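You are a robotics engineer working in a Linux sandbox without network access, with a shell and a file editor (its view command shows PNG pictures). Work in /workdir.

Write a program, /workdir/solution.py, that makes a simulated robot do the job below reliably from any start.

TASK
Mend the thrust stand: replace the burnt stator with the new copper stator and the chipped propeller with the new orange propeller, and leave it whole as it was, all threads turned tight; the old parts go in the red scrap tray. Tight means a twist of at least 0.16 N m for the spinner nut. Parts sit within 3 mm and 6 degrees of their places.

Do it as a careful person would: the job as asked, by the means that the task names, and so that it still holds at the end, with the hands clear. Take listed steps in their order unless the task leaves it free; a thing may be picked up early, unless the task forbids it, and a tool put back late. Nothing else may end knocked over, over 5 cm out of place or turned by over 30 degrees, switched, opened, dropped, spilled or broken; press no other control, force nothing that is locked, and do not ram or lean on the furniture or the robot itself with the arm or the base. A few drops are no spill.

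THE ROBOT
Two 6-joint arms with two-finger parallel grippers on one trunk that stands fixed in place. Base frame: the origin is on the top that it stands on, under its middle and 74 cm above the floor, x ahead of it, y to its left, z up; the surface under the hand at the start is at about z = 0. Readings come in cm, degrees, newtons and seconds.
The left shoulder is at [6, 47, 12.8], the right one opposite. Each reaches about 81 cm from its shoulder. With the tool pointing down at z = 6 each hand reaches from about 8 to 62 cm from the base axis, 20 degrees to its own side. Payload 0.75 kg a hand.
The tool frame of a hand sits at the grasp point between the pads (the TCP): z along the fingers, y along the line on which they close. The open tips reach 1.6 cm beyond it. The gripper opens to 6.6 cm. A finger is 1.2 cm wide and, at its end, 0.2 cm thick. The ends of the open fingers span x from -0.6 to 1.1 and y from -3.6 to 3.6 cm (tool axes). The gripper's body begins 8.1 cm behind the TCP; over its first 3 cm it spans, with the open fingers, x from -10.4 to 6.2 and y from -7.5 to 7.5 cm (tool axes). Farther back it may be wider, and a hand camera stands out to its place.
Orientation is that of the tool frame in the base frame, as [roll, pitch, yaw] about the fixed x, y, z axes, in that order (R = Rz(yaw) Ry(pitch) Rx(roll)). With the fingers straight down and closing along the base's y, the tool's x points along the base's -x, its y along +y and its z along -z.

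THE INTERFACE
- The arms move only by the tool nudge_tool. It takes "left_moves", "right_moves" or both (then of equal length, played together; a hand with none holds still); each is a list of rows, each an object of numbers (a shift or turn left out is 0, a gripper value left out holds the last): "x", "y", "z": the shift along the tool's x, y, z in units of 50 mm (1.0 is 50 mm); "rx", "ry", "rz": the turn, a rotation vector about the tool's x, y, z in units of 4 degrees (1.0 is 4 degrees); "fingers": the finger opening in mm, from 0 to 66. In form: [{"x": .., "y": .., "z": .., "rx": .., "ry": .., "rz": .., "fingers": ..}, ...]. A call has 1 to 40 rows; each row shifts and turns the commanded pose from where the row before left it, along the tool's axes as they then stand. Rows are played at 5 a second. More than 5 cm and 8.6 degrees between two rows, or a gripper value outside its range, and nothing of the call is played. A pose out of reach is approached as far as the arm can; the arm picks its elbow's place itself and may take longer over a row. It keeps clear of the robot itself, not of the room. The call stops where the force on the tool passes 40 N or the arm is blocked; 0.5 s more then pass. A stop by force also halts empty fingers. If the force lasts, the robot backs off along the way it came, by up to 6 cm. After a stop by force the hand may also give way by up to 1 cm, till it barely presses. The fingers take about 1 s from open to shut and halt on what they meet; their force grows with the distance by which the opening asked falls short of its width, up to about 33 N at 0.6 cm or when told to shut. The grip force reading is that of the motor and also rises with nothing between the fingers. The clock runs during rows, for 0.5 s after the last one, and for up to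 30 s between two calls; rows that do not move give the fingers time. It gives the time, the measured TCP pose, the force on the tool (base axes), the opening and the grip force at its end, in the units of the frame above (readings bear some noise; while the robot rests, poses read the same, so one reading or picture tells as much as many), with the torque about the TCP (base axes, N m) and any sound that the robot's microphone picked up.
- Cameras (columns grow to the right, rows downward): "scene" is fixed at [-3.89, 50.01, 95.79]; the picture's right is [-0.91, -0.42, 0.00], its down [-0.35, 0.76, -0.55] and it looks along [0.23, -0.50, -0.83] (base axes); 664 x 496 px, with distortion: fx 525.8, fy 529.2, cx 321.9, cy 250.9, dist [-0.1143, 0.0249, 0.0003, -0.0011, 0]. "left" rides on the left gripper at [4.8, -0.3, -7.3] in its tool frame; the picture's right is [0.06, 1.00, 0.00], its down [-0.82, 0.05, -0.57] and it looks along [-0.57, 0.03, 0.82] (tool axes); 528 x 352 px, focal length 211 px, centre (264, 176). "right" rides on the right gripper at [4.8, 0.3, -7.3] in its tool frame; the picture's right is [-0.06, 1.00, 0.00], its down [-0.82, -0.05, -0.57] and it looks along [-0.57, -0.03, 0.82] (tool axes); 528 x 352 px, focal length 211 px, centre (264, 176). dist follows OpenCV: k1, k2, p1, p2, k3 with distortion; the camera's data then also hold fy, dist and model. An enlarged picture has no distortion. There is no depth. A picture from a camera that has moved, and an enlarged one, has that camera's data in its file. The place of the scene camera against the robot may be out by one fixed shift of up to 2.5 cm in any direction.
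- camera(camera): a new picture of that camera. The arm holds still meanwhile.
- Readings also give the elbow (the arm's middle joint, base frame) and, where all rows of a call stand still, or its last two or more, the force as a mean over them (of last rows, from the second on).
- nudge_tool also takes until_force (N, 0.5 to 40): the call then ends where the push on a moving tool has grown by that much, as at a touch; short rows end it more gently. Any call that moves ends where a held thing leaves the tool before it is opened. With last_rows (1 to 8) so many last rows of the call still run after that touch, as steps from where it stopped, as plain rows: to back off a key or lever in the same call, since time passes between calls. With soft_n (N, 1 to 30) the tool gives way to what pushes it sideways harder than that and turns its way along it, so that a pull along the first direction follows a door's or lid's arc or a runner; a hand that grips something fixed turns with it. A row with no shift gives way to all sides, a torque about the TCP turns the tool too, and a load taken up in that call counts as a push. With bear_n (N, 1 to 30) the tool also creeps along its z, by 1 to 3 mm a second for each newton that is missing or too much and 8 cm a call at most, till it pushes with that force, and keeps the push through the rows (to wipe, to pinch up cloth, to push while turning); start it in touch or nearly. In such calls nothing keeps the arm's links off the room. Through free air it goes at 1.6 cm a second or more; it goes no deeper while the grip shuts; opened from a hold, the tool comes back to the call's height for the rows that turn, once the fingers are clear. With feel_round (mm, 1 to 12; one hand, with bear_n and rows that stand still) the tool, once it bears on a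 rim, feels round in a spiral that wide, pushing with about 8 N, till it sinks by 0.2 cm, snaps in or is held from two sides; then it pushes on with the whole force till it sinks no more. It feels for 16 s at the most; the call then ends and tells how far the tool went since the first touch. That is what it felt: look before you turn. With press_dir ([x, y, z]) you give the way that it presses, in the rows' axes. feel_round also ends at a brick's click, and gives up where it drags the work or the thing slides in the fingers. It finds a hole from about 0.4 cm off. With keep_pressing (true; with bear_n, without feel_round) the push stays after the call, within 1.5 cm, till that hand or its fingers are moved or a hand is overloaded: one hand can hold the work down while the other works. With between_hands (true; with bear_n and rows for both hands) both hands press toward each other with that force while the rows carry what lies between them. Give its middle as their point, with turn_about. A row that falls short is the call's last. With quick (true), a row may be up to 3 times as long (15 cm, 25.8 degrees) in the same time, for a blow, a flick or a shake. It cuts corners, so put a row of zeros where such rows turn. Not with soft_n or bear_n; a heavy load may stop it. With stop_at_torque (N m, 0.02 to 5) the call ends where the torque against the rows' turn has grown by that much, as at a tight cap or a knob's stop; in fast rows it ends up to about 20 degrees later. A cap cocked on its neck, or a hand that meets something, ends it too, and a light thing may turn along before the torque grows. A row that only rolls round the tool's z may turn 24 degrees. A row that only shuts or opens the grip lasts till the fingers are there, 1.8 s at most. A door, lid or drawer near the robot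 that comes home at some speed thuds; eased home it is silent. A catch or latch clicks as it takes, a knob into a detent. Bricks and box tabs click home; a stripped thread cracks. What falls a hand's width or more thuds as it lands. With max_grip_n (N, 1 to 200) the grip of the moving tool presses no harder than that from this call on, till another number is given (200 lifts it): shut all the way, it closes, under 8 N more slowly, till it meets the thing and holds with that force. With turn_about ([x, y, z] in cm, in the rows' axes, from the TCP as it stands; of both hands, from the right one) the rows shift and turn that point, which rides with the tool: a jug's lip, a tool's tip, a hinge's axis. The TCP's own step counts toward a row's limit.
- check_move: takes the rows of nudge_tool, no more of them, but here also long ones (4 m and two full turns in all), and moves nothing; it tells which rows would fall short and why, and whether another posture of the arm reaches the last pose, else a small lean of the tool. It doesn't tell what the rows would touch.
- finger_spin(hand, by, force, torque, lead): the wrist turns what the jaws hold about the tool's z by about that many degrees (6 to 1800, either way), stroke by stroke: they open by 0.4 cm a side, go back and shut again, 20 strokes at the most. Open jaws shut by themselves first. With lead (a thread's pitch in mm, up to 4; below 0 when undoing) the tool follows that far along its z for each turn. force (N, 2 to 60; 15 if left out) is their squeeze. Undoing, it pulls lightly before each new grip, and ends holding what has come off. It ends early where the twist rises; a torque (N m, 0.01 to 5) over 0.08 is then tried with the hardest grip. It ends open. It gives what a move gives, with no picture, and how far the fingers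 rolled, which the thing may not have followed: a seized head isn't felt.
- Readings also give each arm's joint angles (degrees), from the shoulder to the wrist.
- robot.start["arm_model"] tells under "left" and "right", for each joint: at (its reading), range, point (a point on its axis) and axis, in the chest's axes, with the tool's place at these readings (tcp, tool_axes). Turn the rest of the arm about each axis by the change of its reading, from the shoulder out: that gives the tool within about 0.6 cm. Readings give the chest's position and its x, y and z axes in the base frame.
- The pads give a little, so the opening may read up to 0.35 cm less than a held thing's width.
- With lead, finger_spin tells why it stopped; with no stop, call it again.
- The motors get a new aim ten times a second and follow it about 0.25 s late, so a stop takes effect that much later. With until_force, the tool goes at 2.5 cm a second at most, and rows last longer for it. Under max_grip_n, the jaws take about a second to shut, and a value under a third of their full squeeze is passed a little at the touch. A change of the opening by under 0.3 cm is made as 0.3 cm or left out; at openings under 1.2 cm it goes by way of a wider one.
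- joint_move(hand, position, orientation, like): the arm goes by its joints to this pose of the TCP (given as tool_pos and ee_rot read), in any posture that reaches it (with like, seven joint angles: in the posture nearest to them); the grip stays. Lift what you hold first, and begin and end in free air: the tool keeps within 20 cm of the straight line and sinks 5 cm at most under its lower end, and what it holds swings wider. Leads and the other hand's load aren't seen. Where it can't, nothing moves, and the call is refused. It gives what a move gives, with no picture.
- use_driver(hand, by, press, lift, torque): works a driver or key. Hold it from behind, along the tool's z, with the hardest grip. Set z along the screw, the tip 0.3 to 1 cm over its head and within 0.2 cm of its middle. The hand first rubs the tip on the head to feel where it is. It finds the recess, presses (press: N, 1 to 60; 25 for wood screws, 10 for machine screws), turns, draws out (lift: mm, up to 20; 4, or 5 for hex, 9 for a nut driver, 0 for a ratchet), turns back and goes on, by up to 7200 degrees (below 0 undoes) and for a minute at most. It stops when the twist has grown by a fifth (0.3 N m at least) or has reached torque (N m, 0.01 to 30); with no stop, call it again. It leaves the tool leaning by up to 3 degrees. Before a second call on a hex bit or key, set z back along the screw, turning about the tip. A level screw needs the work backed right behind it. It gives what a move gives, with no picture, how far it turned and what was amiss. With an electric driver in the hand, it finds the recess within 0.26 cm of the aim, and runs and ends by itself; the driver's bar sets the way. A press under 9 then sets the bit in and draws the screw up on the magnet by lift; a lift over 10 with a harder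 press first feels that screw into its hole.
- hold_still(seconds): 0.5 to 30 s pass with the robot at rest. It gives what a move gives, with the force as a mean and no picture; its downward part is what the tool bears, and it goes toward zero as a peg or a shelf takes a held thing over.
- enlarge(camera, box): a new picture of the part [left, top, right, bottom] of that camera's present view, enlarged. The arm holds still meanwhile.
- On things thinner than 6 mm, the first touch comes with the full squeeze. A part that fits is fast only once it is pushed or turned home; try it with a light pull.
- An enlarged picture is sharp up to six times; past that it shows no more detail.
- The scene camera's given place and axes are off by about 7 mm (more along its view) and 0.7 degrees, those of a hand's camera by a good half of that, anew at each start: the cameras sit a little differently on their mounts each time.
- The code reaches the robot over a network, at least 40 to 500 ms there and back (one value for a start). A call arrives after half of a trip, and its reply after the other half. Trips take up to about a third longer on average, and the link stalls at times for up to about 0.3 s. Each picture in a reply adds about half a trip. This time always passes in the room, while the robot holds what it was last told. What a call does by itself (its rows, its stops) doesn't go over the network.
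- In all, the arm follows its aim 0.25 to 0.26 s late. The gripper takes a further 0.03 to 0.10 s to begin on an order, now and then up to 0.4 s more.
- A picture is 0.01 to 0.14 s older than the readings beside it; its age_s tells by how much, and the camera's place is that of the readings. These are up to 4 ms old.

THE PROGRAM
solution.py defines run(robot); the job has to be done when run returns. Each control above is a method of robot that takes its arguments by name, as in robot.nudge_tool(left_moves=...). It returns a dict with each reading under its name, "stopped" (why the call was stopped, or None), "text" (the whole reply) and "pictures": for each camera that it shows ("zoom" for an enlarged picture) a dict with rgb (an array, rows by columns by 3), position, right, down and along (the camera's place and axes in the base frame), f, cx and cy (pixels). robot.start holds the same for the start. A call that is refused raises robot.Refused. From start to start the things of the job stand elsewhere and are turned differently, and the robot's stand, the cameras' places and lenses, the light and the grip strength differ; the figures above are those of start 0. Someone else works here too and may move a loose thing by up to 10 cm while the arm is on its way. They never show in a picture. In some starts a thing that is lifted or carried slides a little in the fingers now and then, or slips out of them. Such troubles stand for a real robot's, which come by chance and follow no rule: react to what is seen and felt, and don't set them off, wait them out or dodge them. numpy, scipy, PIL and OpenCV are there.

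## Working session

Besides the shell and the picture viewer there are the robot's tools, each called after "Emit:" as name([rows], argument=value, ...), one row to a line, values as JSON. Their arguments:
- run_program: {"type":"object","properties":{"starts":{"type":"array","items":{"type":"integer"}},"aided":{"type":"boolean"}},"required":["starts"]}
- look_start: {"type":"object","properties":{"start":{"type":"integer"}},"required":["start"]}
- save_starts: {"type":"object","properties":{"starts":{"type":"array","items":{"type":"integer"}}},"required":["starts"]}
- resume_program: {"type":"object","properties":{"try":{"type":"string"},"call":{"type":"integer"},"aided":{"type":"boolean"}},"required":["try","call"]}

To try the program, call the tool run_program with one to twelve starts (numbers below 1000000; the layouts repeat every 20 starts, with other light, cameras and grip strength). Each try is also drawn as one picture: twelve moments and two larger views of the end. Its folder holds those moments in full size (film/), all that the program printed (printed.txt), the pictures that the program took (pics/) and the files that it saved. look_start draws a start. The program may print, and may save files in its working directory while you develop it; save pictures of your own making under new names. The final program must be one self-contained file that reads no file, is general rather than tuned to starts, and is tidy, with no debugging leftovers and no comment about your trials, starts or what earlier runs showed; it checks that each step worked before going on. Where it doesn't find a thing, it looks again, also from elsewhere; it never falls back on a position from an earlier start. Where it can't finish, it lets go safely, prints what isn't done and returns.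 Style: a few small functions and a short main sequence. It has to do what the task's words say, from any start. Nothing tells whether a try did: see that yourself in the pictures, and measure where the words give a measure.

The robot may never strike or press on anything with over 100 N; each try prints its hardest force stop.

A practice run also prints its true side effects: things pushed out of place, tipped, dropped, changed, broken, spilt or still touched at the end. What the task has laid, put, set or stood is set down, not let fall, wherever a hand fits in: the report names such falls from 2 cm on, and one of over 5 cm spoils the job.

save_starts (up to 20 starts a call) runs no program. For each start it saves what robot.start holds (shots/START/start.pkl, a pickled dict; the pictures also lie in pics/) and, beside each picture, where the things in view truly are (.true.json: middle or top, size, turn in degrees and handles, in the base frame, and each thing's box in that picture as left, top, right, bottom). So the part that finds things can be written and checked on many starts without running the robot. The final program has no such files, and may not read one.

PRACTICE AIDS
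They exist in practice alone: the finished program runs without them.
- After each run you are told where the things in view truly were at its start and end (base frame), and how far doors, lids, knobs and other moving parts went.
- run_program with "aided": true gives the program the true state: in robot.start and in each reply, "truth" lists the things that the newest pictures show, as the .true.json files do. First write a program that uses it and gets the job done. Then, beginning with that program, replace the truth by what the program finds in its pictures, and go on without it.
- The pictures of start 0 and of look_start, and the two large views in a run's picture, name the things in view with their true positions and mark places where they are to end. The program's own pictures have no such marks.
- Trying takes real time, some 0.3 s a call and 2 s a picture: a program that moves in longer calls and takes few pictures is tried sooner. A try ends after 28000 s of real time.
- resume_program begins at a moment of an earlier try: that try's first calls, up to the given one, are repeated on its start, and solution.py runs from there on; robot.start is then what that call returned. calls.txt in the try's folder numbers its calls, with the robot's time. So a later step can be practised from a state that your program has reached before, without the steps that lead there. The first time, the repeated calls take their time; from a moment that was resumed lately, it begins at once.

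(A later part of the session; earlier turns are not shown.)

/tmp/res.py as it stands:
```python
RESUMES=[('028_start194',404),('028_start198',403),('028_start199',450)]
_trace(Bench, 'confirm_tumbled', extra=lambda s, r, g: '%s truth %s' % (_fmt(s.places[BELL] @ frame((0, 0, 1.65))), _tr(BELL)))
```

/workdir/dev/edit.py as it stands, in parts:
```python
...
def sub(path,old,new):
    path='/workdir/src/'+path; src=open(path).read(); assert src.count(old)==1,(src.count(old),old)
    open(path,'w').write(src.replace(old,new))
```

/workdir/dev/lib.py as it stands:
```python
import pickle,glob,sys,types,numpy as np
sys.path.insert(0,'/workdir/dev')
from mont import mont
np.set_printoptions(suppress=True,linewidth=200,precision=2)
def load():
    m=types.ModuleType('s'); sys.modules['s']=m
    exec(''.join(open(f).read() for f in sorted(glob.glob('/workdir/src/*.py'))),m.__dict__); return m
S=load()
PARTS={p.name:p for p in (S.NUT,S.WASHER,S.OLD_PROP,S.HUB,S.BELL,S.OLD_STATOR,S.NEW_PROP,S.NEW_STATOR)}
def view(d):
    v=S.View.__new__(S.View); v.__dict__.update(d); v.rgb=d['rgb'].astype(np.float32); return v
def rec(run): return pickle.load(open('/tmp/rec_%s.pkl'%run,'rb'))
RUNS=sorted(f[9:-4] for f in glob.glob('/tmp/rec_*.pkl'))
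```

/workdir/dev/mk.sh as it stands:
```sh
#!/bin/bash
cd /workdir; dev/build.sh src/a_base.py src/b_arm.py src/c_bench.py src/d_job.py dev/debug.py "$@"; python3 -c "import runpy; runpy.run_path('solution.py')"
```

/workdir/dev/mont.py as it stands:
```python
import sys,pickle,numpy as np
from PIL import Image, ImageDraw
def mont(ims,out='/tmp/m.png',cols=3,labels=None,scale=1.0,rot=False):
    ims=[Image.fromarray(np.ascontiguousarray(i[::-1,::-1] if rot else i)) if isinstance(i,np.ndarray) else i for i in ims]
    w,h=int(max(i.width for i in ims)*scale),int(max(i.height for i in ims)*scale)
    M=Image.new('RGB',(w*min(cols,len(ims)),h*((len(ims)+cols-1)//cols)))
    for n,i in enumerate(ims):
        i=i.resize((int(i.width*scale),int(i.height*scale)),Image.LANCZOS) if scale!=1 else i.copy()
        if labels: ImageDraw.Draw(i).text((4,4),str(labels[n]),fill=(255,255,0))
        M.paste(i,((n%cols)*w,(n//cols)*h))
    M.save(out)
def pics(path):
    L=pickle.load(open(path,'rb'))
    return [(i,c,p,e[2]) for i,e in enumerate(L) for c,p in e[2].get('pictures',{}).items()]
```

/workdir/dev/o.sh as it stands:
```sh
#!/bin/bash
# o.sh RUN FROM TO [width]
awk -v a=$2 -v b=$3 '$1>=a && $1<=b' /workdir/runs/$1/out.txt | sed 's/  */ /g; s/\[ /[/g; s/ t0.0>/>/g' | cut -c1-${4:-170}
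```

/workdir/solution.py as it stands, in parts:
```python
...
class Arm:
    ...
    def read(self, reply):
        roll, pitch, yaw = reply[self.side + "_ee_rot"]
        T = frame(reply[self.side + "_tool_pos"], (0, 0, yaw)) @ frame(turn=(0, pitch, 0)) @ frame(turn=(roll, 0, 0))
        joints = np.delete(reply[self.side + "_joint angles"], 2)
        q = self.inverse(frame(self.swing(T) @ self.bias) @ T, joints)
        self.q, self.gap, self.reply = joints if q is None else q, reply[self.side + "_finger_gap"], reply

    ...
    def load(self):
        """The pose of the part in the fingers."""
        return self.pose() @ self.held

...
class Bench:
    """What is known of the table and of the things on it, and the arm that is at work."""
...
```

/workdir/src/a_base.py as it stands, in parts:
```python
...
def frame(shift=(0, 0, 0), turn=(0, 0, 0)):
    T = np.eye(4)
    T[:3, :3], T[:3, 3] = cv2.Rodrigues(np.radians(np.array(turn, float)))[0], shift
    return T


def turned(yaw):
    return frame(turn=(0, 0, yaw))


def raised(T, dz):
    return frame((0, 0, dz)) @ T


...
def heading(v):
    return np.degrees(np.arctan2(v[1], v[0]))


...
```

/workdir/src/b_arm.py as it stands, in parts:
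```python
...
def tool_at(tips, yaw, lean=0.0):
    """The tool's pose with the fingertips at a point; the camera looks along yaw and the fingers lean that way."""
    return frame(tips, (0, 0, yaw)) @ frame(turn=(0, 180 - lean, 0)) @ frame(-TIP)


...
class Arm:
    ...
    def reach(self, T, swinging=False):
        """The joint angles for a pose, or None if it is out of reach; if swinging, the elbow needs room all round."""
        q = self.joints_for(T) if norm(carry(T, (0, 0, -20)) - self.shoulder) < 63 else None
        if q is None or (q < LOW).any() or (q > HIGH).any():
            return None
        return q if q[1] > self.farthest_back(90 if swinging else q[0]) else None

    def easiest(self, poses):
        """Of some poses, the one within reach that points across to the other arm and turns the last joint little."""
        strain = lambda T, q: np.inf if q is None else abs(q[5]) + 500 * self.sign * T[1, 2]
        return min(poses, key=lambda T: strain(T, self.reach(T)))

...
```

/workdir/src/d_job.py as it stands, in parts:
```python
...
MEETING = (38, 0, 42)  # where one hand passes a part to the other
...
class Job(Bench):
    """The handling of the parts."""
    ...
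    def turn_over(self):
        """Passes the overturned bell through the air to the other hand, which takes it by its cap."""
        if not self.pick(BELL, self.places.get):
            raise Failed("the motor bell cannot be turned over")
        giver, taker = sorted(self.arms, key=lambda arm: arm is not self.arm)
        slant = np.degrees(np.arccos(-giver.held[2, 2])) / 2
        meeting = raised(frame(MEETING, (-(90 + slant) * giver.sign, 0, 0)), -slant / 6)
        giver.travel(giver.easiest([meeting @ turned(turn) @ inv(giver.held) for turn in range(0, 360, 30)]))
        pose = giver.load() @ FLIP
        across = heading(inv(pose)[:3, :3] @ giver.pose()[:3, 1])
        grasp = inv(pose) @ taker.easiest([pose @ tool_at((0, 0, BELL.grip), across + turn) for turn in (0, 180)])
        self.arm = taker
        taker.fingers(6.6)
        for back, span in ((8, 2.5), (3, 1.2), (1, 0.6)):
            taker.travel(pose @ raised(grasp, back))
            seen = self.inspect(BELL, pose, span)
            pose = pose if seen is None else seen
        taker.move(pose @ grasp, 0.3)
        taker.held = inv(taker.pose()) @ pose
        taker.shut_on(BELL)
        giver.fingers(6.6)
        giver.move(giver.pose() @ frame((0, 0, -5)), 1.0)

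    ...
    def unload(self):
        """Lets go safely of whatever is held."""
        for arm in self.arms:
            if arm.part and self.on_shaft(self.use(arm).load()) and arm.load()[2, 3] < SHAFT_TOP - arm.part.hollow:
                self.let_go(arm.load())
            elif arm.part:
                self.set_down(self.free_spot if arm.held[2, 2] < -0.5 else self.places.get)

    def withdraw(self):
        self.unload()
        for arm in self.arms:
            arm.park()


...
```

Emit:
resume_program(try="028_start199", call=450, aided=true)

```text
start 199: the program ran to its end; ended at 760 s after 0 calls; force stops 0; side effects: none; picture: runs/033_start199/film.png
truly, at the start (base frame, cm): new copper stator middle [26.2, -23.3, 1.2], turned -33.0 degrees; motor bell middle [35.0, -3.0, 8.5], turned -90.0 degrees; knurled drive hub middle [35.0, -3.0, 10.7], turned -90.0 degrees; new orange propeller middle [23.8, -33.8, 0.6], turned -156.0 degrees; red prop washer middle [35.0, -3.0, 12.8], turned -90.0 degrees; spinner nut middle [35.0, -3.0, 14.9], turned -90.0 degrees; burnt stator middle [35.0, -3.0, 7.8], turned -90.0 degrees; chipped propeller middle [35.0, -3.0, 11.9], turned -90.0 degrees; red scrap tray top [33.5, 24.9, 0.4], turned -80.0 degrees; red scrap tray middle [33.5, 24.9, 1.5], turned -80.0 degrees
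truly, at the end (base frame, cm): new copper stator middle [35.0, -3.1, 7.8], turned -30.0 degrees; motor bell middle [54.6, 52.3, 2.6], turned 85.0 degrees; knurled drive hub middle [30.1, -17.4, 0.6], turned 139.0 degrees; new orange propeller middle [23.8, -33.8, 0.6], turned -156.0 degrees; red prop washer middle [20.9, -11.4, 0.4], turned -90.0 degrees; spinner nut middle [21.1, -3.2, 1.7], turned 19.0 degrees; burnt stator middle [35.5, 25.5, 1.6], turned 12.0 degrees; chipped propeller middle [30.2, 24.4, 1.0], turned -79.0 degrees; red scrap tray top [33.5, 24.9, 0.4], turned -80.0 degrees; red scrap tray middle [33.5, 24.9, 1.5], turned -80.0 degrees
Trying again: emulated slip at [ 47.00 -24.00  18.00]
Traceback (most recent call last):
  File "solution.py", line 1532, in run
    try: _run(L)
         ~~~~^^^
  File "solution.py", line 1417, in run
    getattr(job, steps[0][0])(steps[0][1])
    ~~~~~~~~~~~~~~~~~~~~~~~~~^^^^^^^^^^^^^
  File "solution.py", line 1457, in w
    try: r = fn(self, *a, **k)
             ~~^^^^^^^^^^^^^^^
  File "solution.py", line 1384, in put_aside
    self.bring(part, self.free_spot, self.set_down)
    ~~~~~~~~~~^^^^^^^^^^^^^^^^^^^^^^^^^^^^^^^^^^^^^
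  File "solution.py", line 1500, in _bring2
    return _bring(self, part, spot, put)
  File "solution.py", line 1373, in bring
    if self.pick(part, spot):
       ~~~~~~~~~^^^^^^^^^^^^
  File "solution.py", line 1171, in pick
    self.lift()
    ~~~~~~~~~^^
  File "solution.py", line 1153, in lift
    arm.move(raised(arm.pose(), height), 0.5, free=False)
    ~~~~~~~~^^^^^^^^^^^^^^^^^^^^^^^^^^^^^^^^^^^^^^^^^^^^^
  File "solution.py", line 589, in move
    return self.follow(self.path_to(T, step), free)
           ~~~~~~~~~~~^^^^^^^^^^^^^^^^^^^^^^^^^^^^^
  File "solution.py", line 583, in follow
    done = self.nudge(rows)
  File "solution.py", line 1495, in _nudge2
    return _nudge(self, rows, **k)
  File "solution.py", line 564, in nudge
    self.read(self.robot.nudge_tool(**{self.side + "_moves": rows[first:first + 40]}, **options))
    ~~~~~~~~~^^^^^^^^^^^^^^^^^^^^^^^^^^^^^^^^^^^^^^^^^^^^^^^^^^^^^^^^^^^^^^^^^^^^^^^^^^^^^^^^^^^^
  File "solution.py", line 489, in read
    roll, pitch, yaw = reply[self.side + "_ee_rot"]
                       ~~~~~^^^^^^^^^^^^^^^^^^^^^^^
KeyError: 'right_ee_rot'
```

```bash
cd /workdir; cat >> /tmp/res.py <<'E'
_ct = Bench.confirm_tumbled
Bench.confirm_tumbled = lambda s, g: len(LOG.log) >= len(LOG.past) and _ct(s, g)
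E
dev/mk.sh dev/drop4.py /tmp/res.py; cat > /tmp/chk.py <<'E'
import sys,pickle,os,types
os.chdir('/tmp/rp')
run,k=sys.argv[1],int(sys.argv[2])
m=types.ModuleType('x'); sys.modules['x']=m; g=m.__dict__; exec(open('/workdir/solution.py').read(),g)
log=pickle.load(open('/workdir/runs/%s/log.pkl'%run,'rb'))
class R:
    Refused=RuntimeError; start=log[k][2]
    def __getattr__(s,n): print('reached live',n,len(g['LOG'].log)); os._exit(0)
g['run'](R())
E
(python3 /tmp/chk.py 028_start194 404 | tail -3) & (python3 /tmp/chk.py 028_start198 403 | tail -3); wait;  python3 /tmp/chk.py 028_start199 450 | tail -3
```

```text
(no output)
```

Emit:
resume_program(try="028_start194", call=404, aided=true)

```text
start 194: the program ran to its end; ended at 1440 s after 289 calls; force stops 0; side effects: none; picture: runs/034_start194/film.png
truly, at the start (base frame, cm): new copper stator middle [25.3, -18.8, 1.2], turned 27.0 degrees; motor bell middle [30.0, -3.0, 8.5], turned -90.0 degrees; knurled drive hub middle [30.0, -3.0, 10.7], turned -90.0 degrees; new orange propeller middle [20.1, -41.0, 0.6], turned 73.0 degrees; red prop washer middle [30.0, -3.0, 12.8], turned -90.0 degrees; spinner nut middle [30.0, -3.0, 14.9], turned -90.0 degrees; burnt stator middle [30.0, -3.0, 7.8], turned -90.0 degrees; chipped propeller middle [30.0, -3.0, 11.9], turned -90.0 degrees; red scrap tray top [38.1, 28.9, 0.4], turned -86.0 degrees; red scrap tray middle [38.1, 28.9, 1.5], turned -86.0 degrees; thrust stand leaflet middle [59.0, -14.7, 13.3], turned -79.0 degrees
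truly, at the end (base frame, cm): new copper stator middle [30.0, -3.0, 7.8], turned 31.0 degrees; motor bell middle [30.0, -3.0, 8.5], turned -90.0 degrees; knurled drive hub middle [30.0, -2.9, 10.7], turned -92.0 degrees; new orange propeller middle [30.0, -3.0, 11.9], turned -91.0 degrees; red prop washer middle [30.0, -3.0, 12.8], turned -90.0 degrees; spinner nut middle [30.0, -3.0, 14.9], turned 17.0 degrees; burnt stator middle [40.1, 29.1, 1.6], turned 4.0 degrees; chipped propeller middle [34.6, 28.6, 1.0], turned -86.0 degrees; red scrap tray top [38.1, 28.9, 0.4], turned -86.0 degrees; red scrap tray middle [38.1, 28.9, 1.5], turned -86.0 degrees; thrust stand leaflet middle [59.0, -14.7, 13.3], turned -79.0 degrees
Trying again: emulated slip at [  7.00 -19.00   4.00]
Trying again: emulated slip at [  7.00 -19.00  19.00]
   [call 682 nudge_tool stopped: stopped in row 17 (right hand): the torque grew by the amount asked; the commanded pose is now the measured one]
   [call 689 nudge_tool stopped: stopped in row 3 (right hand): the torque grew by the amount asked; the commanded pose is now the measured one]
The thrust stand is mended.
```

Emit:
resume_program(try="028_start198", call=403, aided=true)

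```text
start 198: the program ran to its end; ended at 1159 s after 237 calls; force stops 0; side effects: none; picture: runs/035_start198/film.png
truly, at the start (base frame, cm): new copper stator middle [9.8, -28.3, 1.2], turned 59.0 degrees; motor bell middle [30.0, -8.0, 8.5], turned -90.0 degrees; knurled drive hub middle [30.0, -8.0, 10.7], turned -90.0 degrees; new orange propeller middle [38.0, -24.4, 0.6], turned -133.0 degrees; red prop washer middle [30.0, -8.0, 12.8], turned -90.0 degrees; spinner nut middle [30.0, -8.0, 14.9], turned -90.0 degrees; burnt stator middle [30.0, -8.0, 7.8], turned -90.0 degrees; chipped propeller middle [30.0, -8.0, 11.9], turned -90.0 degrees; red scrap tray top [31.2, 28.0, 0.4], turned -79.0 degrees; red scrap tray middle [31.2, 28.0, 1.5], turned -79.0 degrees; thrust stand leaflet middle [64.1, -15.1, 13.3], turned -97.0 degrees
truly, at the end (base frame, cm): new copper stator middle [30.0, -8.0, 7.8], turned 60.0 degrees; motor bell middle [18.7, -21.1, 2.5], turned -14.0 degrees; knurled drive hub middle [24.7, -26.5, 0.6], turned -91.0 degrees; new orange propeller middle [39.3, -25.1, 0.6], turned -119.0 degrees; red prop washer middle [15.4, -18.8, 0.4], turned -91.0 degrees; spinner nut middle [16.7, -10.5, 1.7], turned 22.0 degrees; burnt stator middle [33.4, 28.0, 1.6], turned 10.0 degrees; chipped propeller middle [27.9, 27.0, 1.0], turned -79.0 degrees; red scrap tray top [31.2, 28.0, 0.4], turned -79.0 degrees; red scrap tray middle [31.2, 28.0, 1.5], turned -79.0 degrees; thrust stand leaflet middle [64.1, -15.1, 13.3], turned -97.0 degrees
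Trying again: emulated slip at [  6.00 -18.00   4.00]
Trying again: emulated slip at [ 34.00 -14.00  18.00]
Trying again: the left hand cannot reach its goal
Trying again: the motor bell does not lie where it was put
Trying again: the left hand cannot reach its goal
Trying again: the motor bell does not lie where it was put
Trying again: the left hand cannot reach its goal
Trying again: the motor bell does not lie where it was put
Trying again: the left hand cannot reach its goal
Trying again: the motor bell does not lie where it was put
Trying again: the left hand cannot reach its goal
Stopped: the motor bell cannot be brought to its place
Not done: mount the motor bell; mount the knurled drive hub; mount the new orange propeller; mount the red prop washer; mount the spinner nut
The hands could not be taken away: the motor bell does not lie where it was put
```

Emit:
resume_program(try="028_start199", call=450, aided=true)

```text
start 199: the program ran to its end; ended at 1347 s after 347 calls; force stops 0; side effects: none; picture: runs/036_start199/film.png
truly, at the start (base frame, cm): new copper stator middle [26.2, -23.3, 1.2], turned -33.0 degrees; motor bell middle [35.0, -3.0, 8.5], turned -90.0 degrees; knurled drive hub middle [35.0, -3.0, 10.7], turned -90.0 degrees; new orange propeller middle [23.8, -33.8, 0.6], turned -156.0 degrees; red prop washer middle [35.0, -3.0, 12.8], turned -90.0 degrees; spinner nut middle [35.0, -3.0, 14.9], turned -90.0 degrees; burnt stator middle [35.0, -3.0, 7.8], turned -90.0 degrees; chipped propeller middle [35.0, -3.0, 11.9], turned -90.0 degrees; red scrap tray top [33.5, 24.9, 0.4], turned -80.0 degrees; red scrap tray middle [33.5, 24.9, 1.5], turned -80.0 degrees
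truly, at the end (base frame, cm): new copper stator middle [35.0, -3.1, 7.8], turned -30.0 degrees; motor bell middle [35.1, -3.0, 8.5], turned -91.0 degrees; knurled drive hub middle [35.0, -3.0, 10.7], turned 157.0 degrees; new orange propeller middle [35.0, -3.0, 11.9], turned 89.0 degrees; red prop washer middle [35.0, -3.0, 12.8], turned -90.0 degrees; spinner nut middle [35.0, -3.0, 14.9], turned 23.0 degrees; burnt stator middle [35.5, 25.5, 1.6], turned 12.0 degrees; chipped propeller middle [30.2, 24.4, 1.0], turned -79.0 degrees; red scrap tray top [33.5, 24.9, 0.4], turned -80.0 degrees; red scrap tray middle [33.5, 24.9, 1.5], turned -80.0 degrees
Trying again: emulated slip at [ 47.00 -24.00  18.00]
Trying again: the motor bell has been moved
Trying again: emulated slip at [ 39.00 -20.00  19.00]
Trying again: the knurled drive hub has been moved
   [call 787 nudge_tool stopped: stopped in row 5 (right hand): the torque grew by the amount asked; the commanded pose is now the measured one]
   [call 793 nudge_tool stopped: stopped in row 3 (right hand): the torque grew by the amount asked; the commanded pose is now the measured one]
The thrust stand is mended.
```

```bash
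cd /workdir; dev/o.sh 035_start198 403 450 170; grep -v "^$" runs/035_start198/calls.txt | sed -n 1,40p | cut -c1-100 | head -5; python3 - <<'E'
import pickle
L=pickle.load(open('runs/035_start198/log.pkl','rb'))
for i in range(408,430):
    n,k,r=L[i]
    if n=='nudge_tool': print(i,list(k)[0],len(list(k.values())[0]),r['left_tool_pos'],r['left_joint angles'],r['right_tool_pos'],r['right_ee_rot'],r['right_joint angles'])
E
```

```text
 404 inspect motor bell <[18.50 -21.00 0.00] 0.0> 3.000 -> None score 0.18 truth [18.30 -21.10 0.85] yaw -7.0 tilt 90
 405 confirm_tumbled <[18.50 -21.00 0.00] 0.0> -> True <[17.68 -20.59 2.62] 82.5 t85.4> truth [18.30 -21.10 0.85] yaw -7.0 tilt 90
 406 overturned -> True truth {'name': 'motor bell', 'centre': [18.3, -21.1, 2.5], 'size': [5.2, 5.2, 3.3], 'yaw': -7.0, 'tilt': 90, 'foot_top_z': [-1.2, 6.2]}
 406 > turn_over t=
 406 plan motor bell <[17.46 -22.22 2.49] 82.5 t85.4> (left, right) -> (right, <[-0.75 0.00 1.89] 180.0 t90.0>) 
 410 inspect motor bell <[17.46 -22.22 2.49] 82.5 t85.4> 1.200 -> None score 0.27 truth [18.30 -21.10 0.85] yaw -7.0 tilt 90
 412 inspect motor bell <[17.46 -22.22 2.49] 82.5 t85.4> 0.500 -> None score 0.18 truth [18.30 -21.10 0.85] yaw -7.0 tilt 90
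 413 settle <[17.70 -20.41 3.39] -97.5 t4.6> -> None miss [-0.04 -0.00 0.00] tilt 0.2 F [0.9, 1.2, 4.2]
 414 shut_on motor bell -> None at <[17.66 -20.10 1.64] -97.3 t4.4> gap 4.96 F [-0.8, -0.7, 6.9] M -0.09
 416 inspect motor bell <[17.47 -22.32 4.33] 88.5 t85.3> 0.700 0.900 1.500 -> None score 0.24 truth [18.50 -21.20 2.85] yaw -8.0 tilt 90
 417 inspect motor bell <[17.47 -22.36 4.35] 88.4 t85.2> 1.400 0.900 1.500 -> None score 0.35 truth [18.50 -21.20 2.85] yaw -8.0 tilt 90
 425 inspect motor bell <[38.16 -2.24 31.67] 90.2 t45.1> 2.500 -> <[38.26 -1.99 31.95] 90.2 t39.7> score 0.69 truth [39.50 -1.90 31.45] yaw 142.0 tilt 40
 427 ! turn_over Stuck('the left hand cannot reach its goal')
 428 > set_down get t=751.6
 431 still_free <[17.46 -22.22 2.49] 82.5 t85.4> -> True 
 434 inspect motor bell <[17.48 -21.91 6.70] 81.1 t85.3> 0.700 0.900 1.500 -> None score 0.37 truth [18.50 -20.80 5.15] yaw -9.0 tilt 90
 435 inspect motor bell <[17.46 -21.92 6.66] 81.4 t85.1> 1.400 0.900 1.500 -> None score 0.38 truth [18.50 -20.90 5.05] yaw -9.0 tilt 90
 437 settle <[17.66 -20.41 3.44] -97.4 t4.4> 0.200 0.500 -> None miss [-0.06 -0.03 -0.02] tilt 0.2 F [1.5, 1.2, 2.7]
 440 inspect motor bell <[17.46 -22.22 2.49] 82.5 t85.4> 1.200 -> None score 0.28 truth [18.40 -21.00 0.85] yaw -9.0 tilt 90
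 440 ! set_down Lost('the motor bell does not lie where it was put')
 440 > find_again motor bell t=
1 1.3 s nudge_tool
2 4.3 s nudge_tool
3 5.7 s nudge_tool
4 5.8 s enlarge
5 6.0 s enlarge
408 right_moves 33 [35.08, 37.57, 25.24] [21.1, -8.7, 0.0, 95.2, -4.8, 95.7, 20.5] [18.97, -20.25, 20.0] [176.6, -4.6, 82.9] [65.4, -14.9, 0.0, 111.5, -1.9, 77.9, 163.0]
409 right_moves 6 [35.08, 37.57, 25.24] [21.1, -8.7, 0.0, 95.2, -4.8, 95.7, 20.5] [18.8, -20.47, 7.9] [177.1, -4.4, 82.6] [65.2, -7.5, 0.0, 128.6, -1.8, 53.7, 163.6]
411 right_moves 3 [35.08, 37.57, 25.24] [21.1, -8.7, 0.0, 95.2, -4.8, 95.7, 20.5] [18.55, -20.5, 3.83] [177.4, -4.7, 83.6] [65.3, -2.7, 0.0, 132.9, -1.4, 44.5, 162.8]
413 right_moves 6 [35.08, 37.57, 25.24] [21.1, -8.7, 0.0, 95.2, -4.8, 95.7, 20.5] [18.51, -20.43, 3.28] [177.4, -4.6, 83.9] [65.5, -1.8, 0.0, 133.1, -1.4, 43.4, 162.6]
414 right_moves 2 [35.08, 37.57, 25.24] [21.1, -8.7, 0.0, 95.2, -4.8, 95.7, 20.6] [18.46, -20.5, 3.15] [177.6, -4.6, 84.0] [65.3, -1.7, 0.0, 133.3, -1.1, 43.3, 162.1]
415 right_moves 5 [35.08, 37.57, 25.24] [21.1, -8.7, 0.0, 95.2, -4.8, 95.7, 20.6] [18.58, -20.54, 5.1] [177.7, -4.6, 84.1] [65.0, -4.4, 0.0, 131.7, -0.9, 47.6, 161.6]
418 right_moves 8 [35.08, 37.57, 25.24] [21.1, -8.7, 0.0, 95.2, -4.8, 95.7, 20.6] [18.88, -20.57, 19.83] [177.2, -4.9, 82.8] [64.8, -15.6, 0.0, 112.4, -1.2, 77.6, 162.3]
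419 right_moves 40 [35.08, 37.57, 25.24] [21.1, -8.7, 0.0, 95.2, -4.8, 95.7, 20.6] [38.22, -3.03, 31.78] [173.3, 40.7, -104.4] [44.7, 17.7, 0.0, 58.3, 26.9, 72.7, -34.3]
420 right_moves 2 [35.08, 37.57, 25.24] [21.1, -8.7, 0.0, 95.2, -4.8, 95.7, 20.6] [39.7, -1.82, 32.28] [-178.5, 42.7, -92.2] [44.1, 21.9, 0.0, 51.5, 27.9, 73.9, -43.0]
421 right_moves 1 [35.08, 37.57, 25.24] [21.1, -8.7, 0.0, 95.2, -4.8, 95.7, 20.6] [39.56, -1.77, 32.57] [-177.2, 43.7, -90.9] [44.2, 21.1, 0.0, 52.7, 28.3, 72.6, -44.2]
422 left_moves 2 [35.07, 37.56, 25.24] [21.1, -8.7, 0.0, 95.2, -4.7, 95.7, 20.6] [39.53, -1.81, 32.69] [-177.1, 43.7, -90.8] [44.2, 20.9, 0.0, 52.8, 28.3, 72.6, -44.2]
423 left_moves 36 [39.2, 5.19, 38.37] [41.2, 25.3, 0.0, 32.3, 28.6, 91.4, -127.9] [39.41, -1.85, 32.81] [-177.1, 43.8, -90.7] [44.2, 20.7, 0.0, 53.0, 28.3, 72.5, -44.2]
424 left_moves 2 [39.61, 4.27, 38.45] [41.5, 30.4, 0.0, 23.4, 29.2, 94.5, -126.4] [39.39, -1.85, 32.83] [-177.0, 43.8, -90.7] [44.2, 20.7, 0.0, 53.0, 28.3, 72.5, -44.2]
426 left_moves 3 [39.34, 4.97, 37.73] [41.0, 26.6, 0.0, 31.4, 29.5, 92.2, -128.7] [39.39, -1.85, 32.86] [-177.0, 43.9, -90.7] [44.2, 20.6, 0.0, 53.0, 28.4, 72.5, -44.2]
427 left_moves 2 [37.79, 3.42, 35.99] [45.4, 27.1, 0.0, 32.1, 23.7, 92.5, -126.9] [39.38, -1.86, 32.88] [-177.0, 43.9, -90.7] [44.2, 20.6, 0.0, 53.0, 28.4, 72.5, -44.2]
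428 left_moves 36 [34.73, 37.48, 25.24] [20.9, -9.6, 0.0, 96.2, -3.9, 95.0, 20.7] [39.32, -1.88, 33.05] [-176.9, 44.0, -90.6] [44.3, 20.4, 0.0, 53.0, 28.4, 72.5, -44.2]
429 right_moves 40 [34.62, 37.62, 25.25] [20.8, -9.9, 0.0, 96.4, -4.0, 95.2, 20.8] [19.2, -22.48, 21.22] [175.2, -6.7, 90.9] [62.5, -20.5, 0.0, 114.4, -1.1, 78.0, 151.9]
```

```bash
cd /workdir; cat > /tmp/meet.py <<'E'
import sys; sys.path.insert(0,'/workdir/dev')
from lib import *
from itertools import product
from numpy.linalg import inv
st=pickle.load(open('/tmp/state_11.pkl','rb'))
class R: start=st['start']; Refused=RuntimeError
J=S.Job(R()); rng=np.random.default_rng(0); g,t=J.arms
for a in J.arms: a.edge=58
for slant in (0,10,20,32,40,45):
  out=[]
  for dx,dz in ((0,1/6),(0.1,1/6),(0.2,1/6),(0.25,0.2),(0.3,0.15)):
    worst=[]
    for i in range(30):
        M=S.frame(np.add(S.MEETING,(-dx*slant,0,-dz*slant)),(-(90+slant)*g.sign,0,0))
        grasp=S.tool_at((0,0,2),0,2*slant*rng.choice([-1,1]))
        T=g.easiest([M@S.turned(u)@grasp for u in range(0,360,30)]); q=g.reach(T)
        m=[-9 if q is None else np.minimum(q-S.LOW,S.HIGH-q).min()]
        pose=T@inv(grasp)@S.FLIP; across=S.heading(inv(pose)[:3,:3]@T[:3,1])
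        gr=inv(pose)@t.easiest([pose@S.tool_at((0,0,1.6),across+u) for u in (0,180)])
        pose=S.frame(rng.normal(0,1,3))@pose@S.frame(turn=rng.normal(0,4,3))
        for back in (8,0):
            q=t.reach(pose@S.raised(gr,back)); m.append(-9 if q is None else np.minimum(q-S.LOW,S.HIGH-q).min())
        worst.append(m)
    out.append(str(np.min(worst,0).round()))
  print(slant,*out)
E
python3 /tmp/meet.py
```

```text
0 [30. 15. 15.] [30. 13. 12.] [30. 16. 18.] [30. 14. 15.] [30. 21. 22.]
10 [15. 32. 27.] [14. 30. 25.] [13. 28. 26.] [12. 24. 24.] [12. 26. 19.]
20 [15. 19. 17.] [13. 28. 24.] [10. 35. 27.] [ 8. 31. 22.] [37. 30. 23.]
32 [37. -9. -9.] [43.  2. 13.] [42. 31. 31.] [12. 32. 23.] [15. 26. 26.]
40 [30. -9. -9.] [36. -9. 13.] [33.  9. 18.] [23. 31. 31.] [28. 17. 28.]
45 [25. -9. -9.] [32. -9.  6.] [29. 22. 31.] [28. 23. 29.] [23. 19. 29.]
```

```bash
cd /workdir; python3 - <<'E'
import sys; sys.path.insert(0,'/workdir/dev')
from edit import *
sub('d_job.py','''        meeting = raised(frame(MEETING, (-(90 + slant) * giver.sign, 0, 0)), -slant / 6)
''','''        meeting = frame(MEETING - slant * np.array([0.27, 0, 0.17]), (-(90 + slant) * giver.sign, 0, 0))
''')
sub('d_job.py','''        slant = np.degrees(np.arccos(-giver.held[2, 2])) / 2
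''','''        slant = np.degrees(np.arccos(-giver.held[2, 2])) / 2  # at which both hands point down
''')
sub('d_job.py','''    def withdraw(self):
        self.unload()
''','''    def withdraw(self):
        with suppress(Lost):
            self.unload()
''')
E
sed -i 's/(0.25,0.2),/(0.27,0.17),/' /tmp/meet.py; python3 /tmp/meet.py; dev/mk.sh dev/drop4.py /tmp/res.py; grep -n "nudge_tool" runs/035_start198/calls.txt | sed -n 1p; dev/o.sh 036_start199 450 500 150; dev/o.sh 034_start194 404 440 150
```

```text
0 [30. 15. 15.] [30. 13. 12.] [30. 16. 18.] [30. 14. 15.] [30. 21. 22.]
10 [15. 32. 27.] [14. 30. 25.] [13. 28. 26.] [12. 24. 24.] [12. 26. 19.]
20 [15. 19. 17.] [13. 28. 24.] [10. 35. 27.] [37. 25. 17.] [37. 30. 23.]
32 [37. -9. -9.] [43.  2. 13.] [42. 31. 31.] [14. 32. 24.] [15. 26. 26.]
40 [30. -9. -9.] [36. -9. 13.] [33.  9. 18.] [31. 24. 30.] [28. 17. 28.]
45 [25. -9. -9.] [32. -9.  6.] [29. 22. 31.] [26. 18. 27.] [23. 19. 29.]
1:1 1.3 s nudge_tool
 451 inspect motor bell <[55.50 52.00 0.00] 0.0> 3.000 -> None score 0.18 truth [54.60 52.30 0.95] yaw 85.0 tilt 90
 452 confirm_tumbled <[55.50 52.00 0.00] 0.0> -> True <[55.80 51.48 2.62] -5.8 t85.7> truth [54.60 52.30 0.95] yaw 85.0 tilt 90
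 453 overturned -> True truth {'name': 'motor bell', 'centre': [54.6, 52.3, 2.6], 'size': [5.2, 5.2, 3.3], 'yaw': 85.0, 'tilt': 90, 'foot_top_z': [-0.
 453 > turn_over t=
 453 plan motor bell <[54.16 51.65 2.49] -5.8 t85.7> (left, right) -> (left, <[-0.57 0.00 2.63] -0.0 t65.0>) 
 457 inspect motor bell <[54.16 51.65 2.49] -5.8 t85.7> 1.200 -> None score 0.18 truth [54.60 52.30 0.95] yaw 85.0 tilt 90
 459 inspect motor bell <[54.16 51.65 2.49] -5.8 t85.7> 0.500 -> None score 0.28 truth [54.60 52.30 0.95] yaw 85.0 tilt 90
 467 settle <[56.73 51.39 3.26] -5.8 t20.7> -> None miss [0.03 -0.01 0.03] tilt 0.6 F [-12.1, -1.2, -0.7]
 468 shut_on motor bell -> None at <[55.90 51.44 1.74] -5.9 t20.6> gap 5.12 F [4.6, 0.7, 5.8] M -0.02
 470 inspect motor bell <[54.12 51.63 3.86] -8.3 t86.5> 0.700 0.900 1.500 -> None score 0.29 truth [54.60 52.20 2.45] yaw 85.0 tilt 89
 471 inspect motor bell <[54.09 51.62 3.85] -7.8 t86.5> 1.400 0.900 1.500 -> None score 0.30 truth [54.60 52.20 2.45] yaw 85.0 tilt 89
 478 inspect motor bell <[38.17 2.92 34.30] -89.2 t58.1> 2.500 -> <[38.43 2.37 34.45] -89.3 t54.5> score 0.73 truth [37.40 1.60 33.65] yaw 179.0 tilt 
 480 inspect motor bell <[38.43 2.37 34.45] -89.3 t54.5> 1.200 -> <[38.43 2.26 34.41] -89.4 t54.0> score 0.76 truth [37.40 1.60 33.65] yaw 179.0 tilt 
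 482 inspect motor bell <[38.43 2.26 34.41] -89.4 t54.0> 0.600 -> <[38.42 2.31 34.42] -89.4 t53.9> score 0.77 truth [37.40 1.60 33.65] yaw 179.0 tilt 
 484 shut_on motor bell -> None at <[38.60 1.07 35.38] -0.5 t53.8> gap 5.12 F [-5.7, -8.6, 0.1] M 0.04
 487 > set_down free_spot t=847.1
 487 free_spot motor bell -> <[27.50 -21.50 0.00] 0.0> 
 489 still_free <[27.50 -21.50 0.00] 0.0> -> False 
 489 free_spot motor bell -> <[22.00 -20.50 0.00] 0.0> 
 491 still_free <[22.00 -20.50 0.00] 0.0> -> True 
 494 inspect motor bell <[22.12 -20.65 3.92] 0.1 t0.3> 0.700 0.900 1.500 -> <[22.06 -20.63 3.96] -2.5> score 0.76 truth [21.90 -20.30 4.15] yaw -92.0 
 496 settle <[21.99 -20.20 3.27] 92.4 t0.5> 0.200 0.500 -> None miss [-0.00 -0.15 0.04] tilt 0.1 F [0.3, 1.9, 1.9]
 499 inspect motor bell <[22.00 -20.50 0.00] 0.0> 1.200 -> <[22.06 -20.68 -0.07] 0.2> score 0.75 truth [21.90 -20.30 0.05] yaw -90.0 tilt 0
 499 set_down -> True 
 499 > find_again motor bell t=
 405 inspect motor bell <[19.00 -20.50 0.00] 0.0> 3.000 -> None score 0.36 truth [17.80 -20.50 0.95] yaw -103.0 tilt 155
 406 confirm_tumbled <[19.00 -20.50 0.00] 0.0> -> True <[17.22 -20.53 2.73] -12.6 t26.2> truth [17.80 -20.50 0.95] yaw -103.0 tilt 155
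 407 overturned -> True truth {'name': 'motor bell', 'centre': [17.8, -20.5, 2.6], 'size': [5.2, 5.2, 3.3], 'yaw': -103.0, 'tilt': 155, 'foot_top_z': 
 407 > turn_over t=
 407 plan motor bell <[16.51 -20.37 1.25] -12.6 t26.2> (left, right) -> (right, <[-0.25 0.00 3.25] 180.0>) 
 411 inspect motor bell <[16.51 -20.37 1.25] -12.6 t26.2> 1.200 -> <[16.40 -20.31 0.99] -12.6 t26.7> score 0.55 truth [17.80 -20.50 0.95] yaw -103.0 t
 413 inspect motor bell <[16.40 -20.31 0.99] -12.6 t26.7> 0.500 -> <[16.50 -20.30 1.00] -12.6 t26.7> score 0.47 truth [17.80 -20.50 0.95] yaw -103.0 t
 414 settle <[17.74 -20.29 4.02] 167.4 t26.7> -> None miss [-0.00 0.06 0.06] tilt 0.3 F [0.7, 1.0, 3.4]
 415 shut_on motor bell -> None at <[17.20 -20.28 2.39] 167.4 t26.8> gap 5.13 F [2.3, 2.1, 8.6] M 0.1
 417 inspect motor bell <[16.50 -20.43 2.69] -12.6 t26.8> 0.700 0.900 1.500 -> <[16.43 -20.38 2.81] -12.5 t26.2> score 0.45 truth [17.80 -20.60 2.75] 
 423 inspect motor bell <[38.16 -3.32 41.30] 0.1 t89.9> 2.500 -> <[37.93 -3.26 41.84] 0.5 t89.5> score 0.72 truth [38.90 -1.60 40.05] yaw 1.0 tilt 90
 425 inspect motor bell <[37.93 -3.26 41.84] 0.5 t89.5> 1.200 -> <[37.97 -3.26 41.83] 0.9 t89.5> score 0.72 truth [38.90 -1.60 40.05] yaw 1.0 tilt 90
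 427 inspect motor bell <[37.97 -3.26 41.83] 0.9 t89.5> 0.600 -> <[37.96 -3.24 41.78] 0.7 t89.8> score 0.75 truth [38.90 -1.60 40.05] yaw 1.0 tilt 90
 429 shut_on motor bell -> None at <[37.99 -1.79 41.78] -146.6 t89.7> gap 5.13 F [-2.3, 4.3, -1.1] M -0.2
 432 > set_down free_spot t=908.0
 432 free_spot motor bell -> <[16.50 -4.00 0.00] 0.0> 
 434 still_free <[16.50 -4.00 0.00] 180.0> -> True 
 436 inspect motor bell <[16.59 -4.07 4.29] -179.8 t0.3> 0.700 0.900 1.500 -> <[16.60 -4.07 4.24] -178.2 t0.4> score 0.79 truth [17.40 -4.10 4.35] yaw
 440 settle <[16.49 -4.24 3.23] -91.8 t0.3> 0.200 0.500 -> None miss [-0.04 -0.06 -0.20] tilt 0.6 F [1.5, -11.7, 2.5]
```

Emit:
resume_program(try="028_start198", call=403, aided=true)

```text
start 198: the program ran to its end; ended at 1172 s after 278 calls; force stops 0; side effects: none; picture: runs/037_start198/film.png
truly, at the start (base frame, cm): new copper stator middle [9.8, -28.3, 1.2], turned 59.0 degrees; motor bell middle [30.0, -8.0, 8.5], turned -90.0 degrees; knurled drive hub middle [30.0, -8.0, 10.7], turned -90.0 degrees; new orange propeller middle [38.0, -24.4, 0.6], turned -133.0 degrees; red prop washer middle [30.0, -8.0, 12.8], turned -90.0 degrees; spinner nut middle [30.0, -8.0, 14.9], turned -90.0 degrees; burnt stator middle [30.0, -8.0, 7.8], turned -90.0 degrees; chipped propeller middle [30.0, -8.0, 11.9], turned -90.0 degrees; red scrap tray top [31.2, 28.0, 0.4], turned -79.0 degrees; red scrap tray middle [31.2, 28.0, 1.5], turned -79.0 degrees; thrust stand leaflet middle [64.1, -15.1, 13.3], turned -97.0 degrees
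truly, at the end (base frame, cm): new copper stator middle [30.0, -8.0, 7.8], turned 60.0 degrees; motor bell middle [30.0, -8.1, 8.5], turned 30.0 degrees; knurled drive hub middle [30.0, -8.0, 10.7], turned -90.0 degrees; new orange propeller middle [30.0, -8.0, 11.9], turned -91.0 degrees; red prop washer middle [30.0, -8.1, 12.8], turned -91.0 degrees; spinner nut middle [30.0, -8.0, 14.9], turned 34.0 degrees; burnt stator middle [33.4, 28.0, 1.6], turned 10.0 degrees; chipped propeller middle [27.9, 27.0, 1.0], turned -79.0 degrees; red scrap tray top [31.2, 28.0, 0.4], turned -79.0 degrees; red scrap tray middle [31.2, 28.0, 1.5], turned -79.0 degrees; thrust stand leaflet middle [64.1, -15.1, 13.3], turned -97.0 degrees
Trying again: emulated slip at [  6.00 -18.00   4.00]
Trying again: emulated slip at [ 34.00 -14.00  18.00]
   [call 670 nudge_tool stopped: stopped in row 32 (right hand): the torque grew by the amount asked; the commanded pose is now the measured one]
   [call 677 nudge_tool stopped: stopped in row 3 (right hand): the torque grew by the amount asked; the commanded pose is now the measured one]
The thrust stand is mended.
```

```bash
cd /workdir && mkdir -p dev/v10 && cp src/*.py dev/v10/ && cat dev/mk.sh && wc -l src/*.py && awk 'length > 120 {print FILENAME": "FNR}' src/*.py; ls runs | tail -5
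```

```text
#!/bin/bash
cd /workdir; dev/build.sh src/a_base.py src/b_arm.py src/c_bench.py src/d_job.py dev/debug.py "$@"; python3 -c "import runpy; runpy.run_path('solution.py')"
  408 src/a_base.py
  316 src/b_arm.py
  380 src/c_bench.py
  323 src/d_job.py
 1427 total
033_start199
034_start194
035_start198
036_start199
037_start198
```

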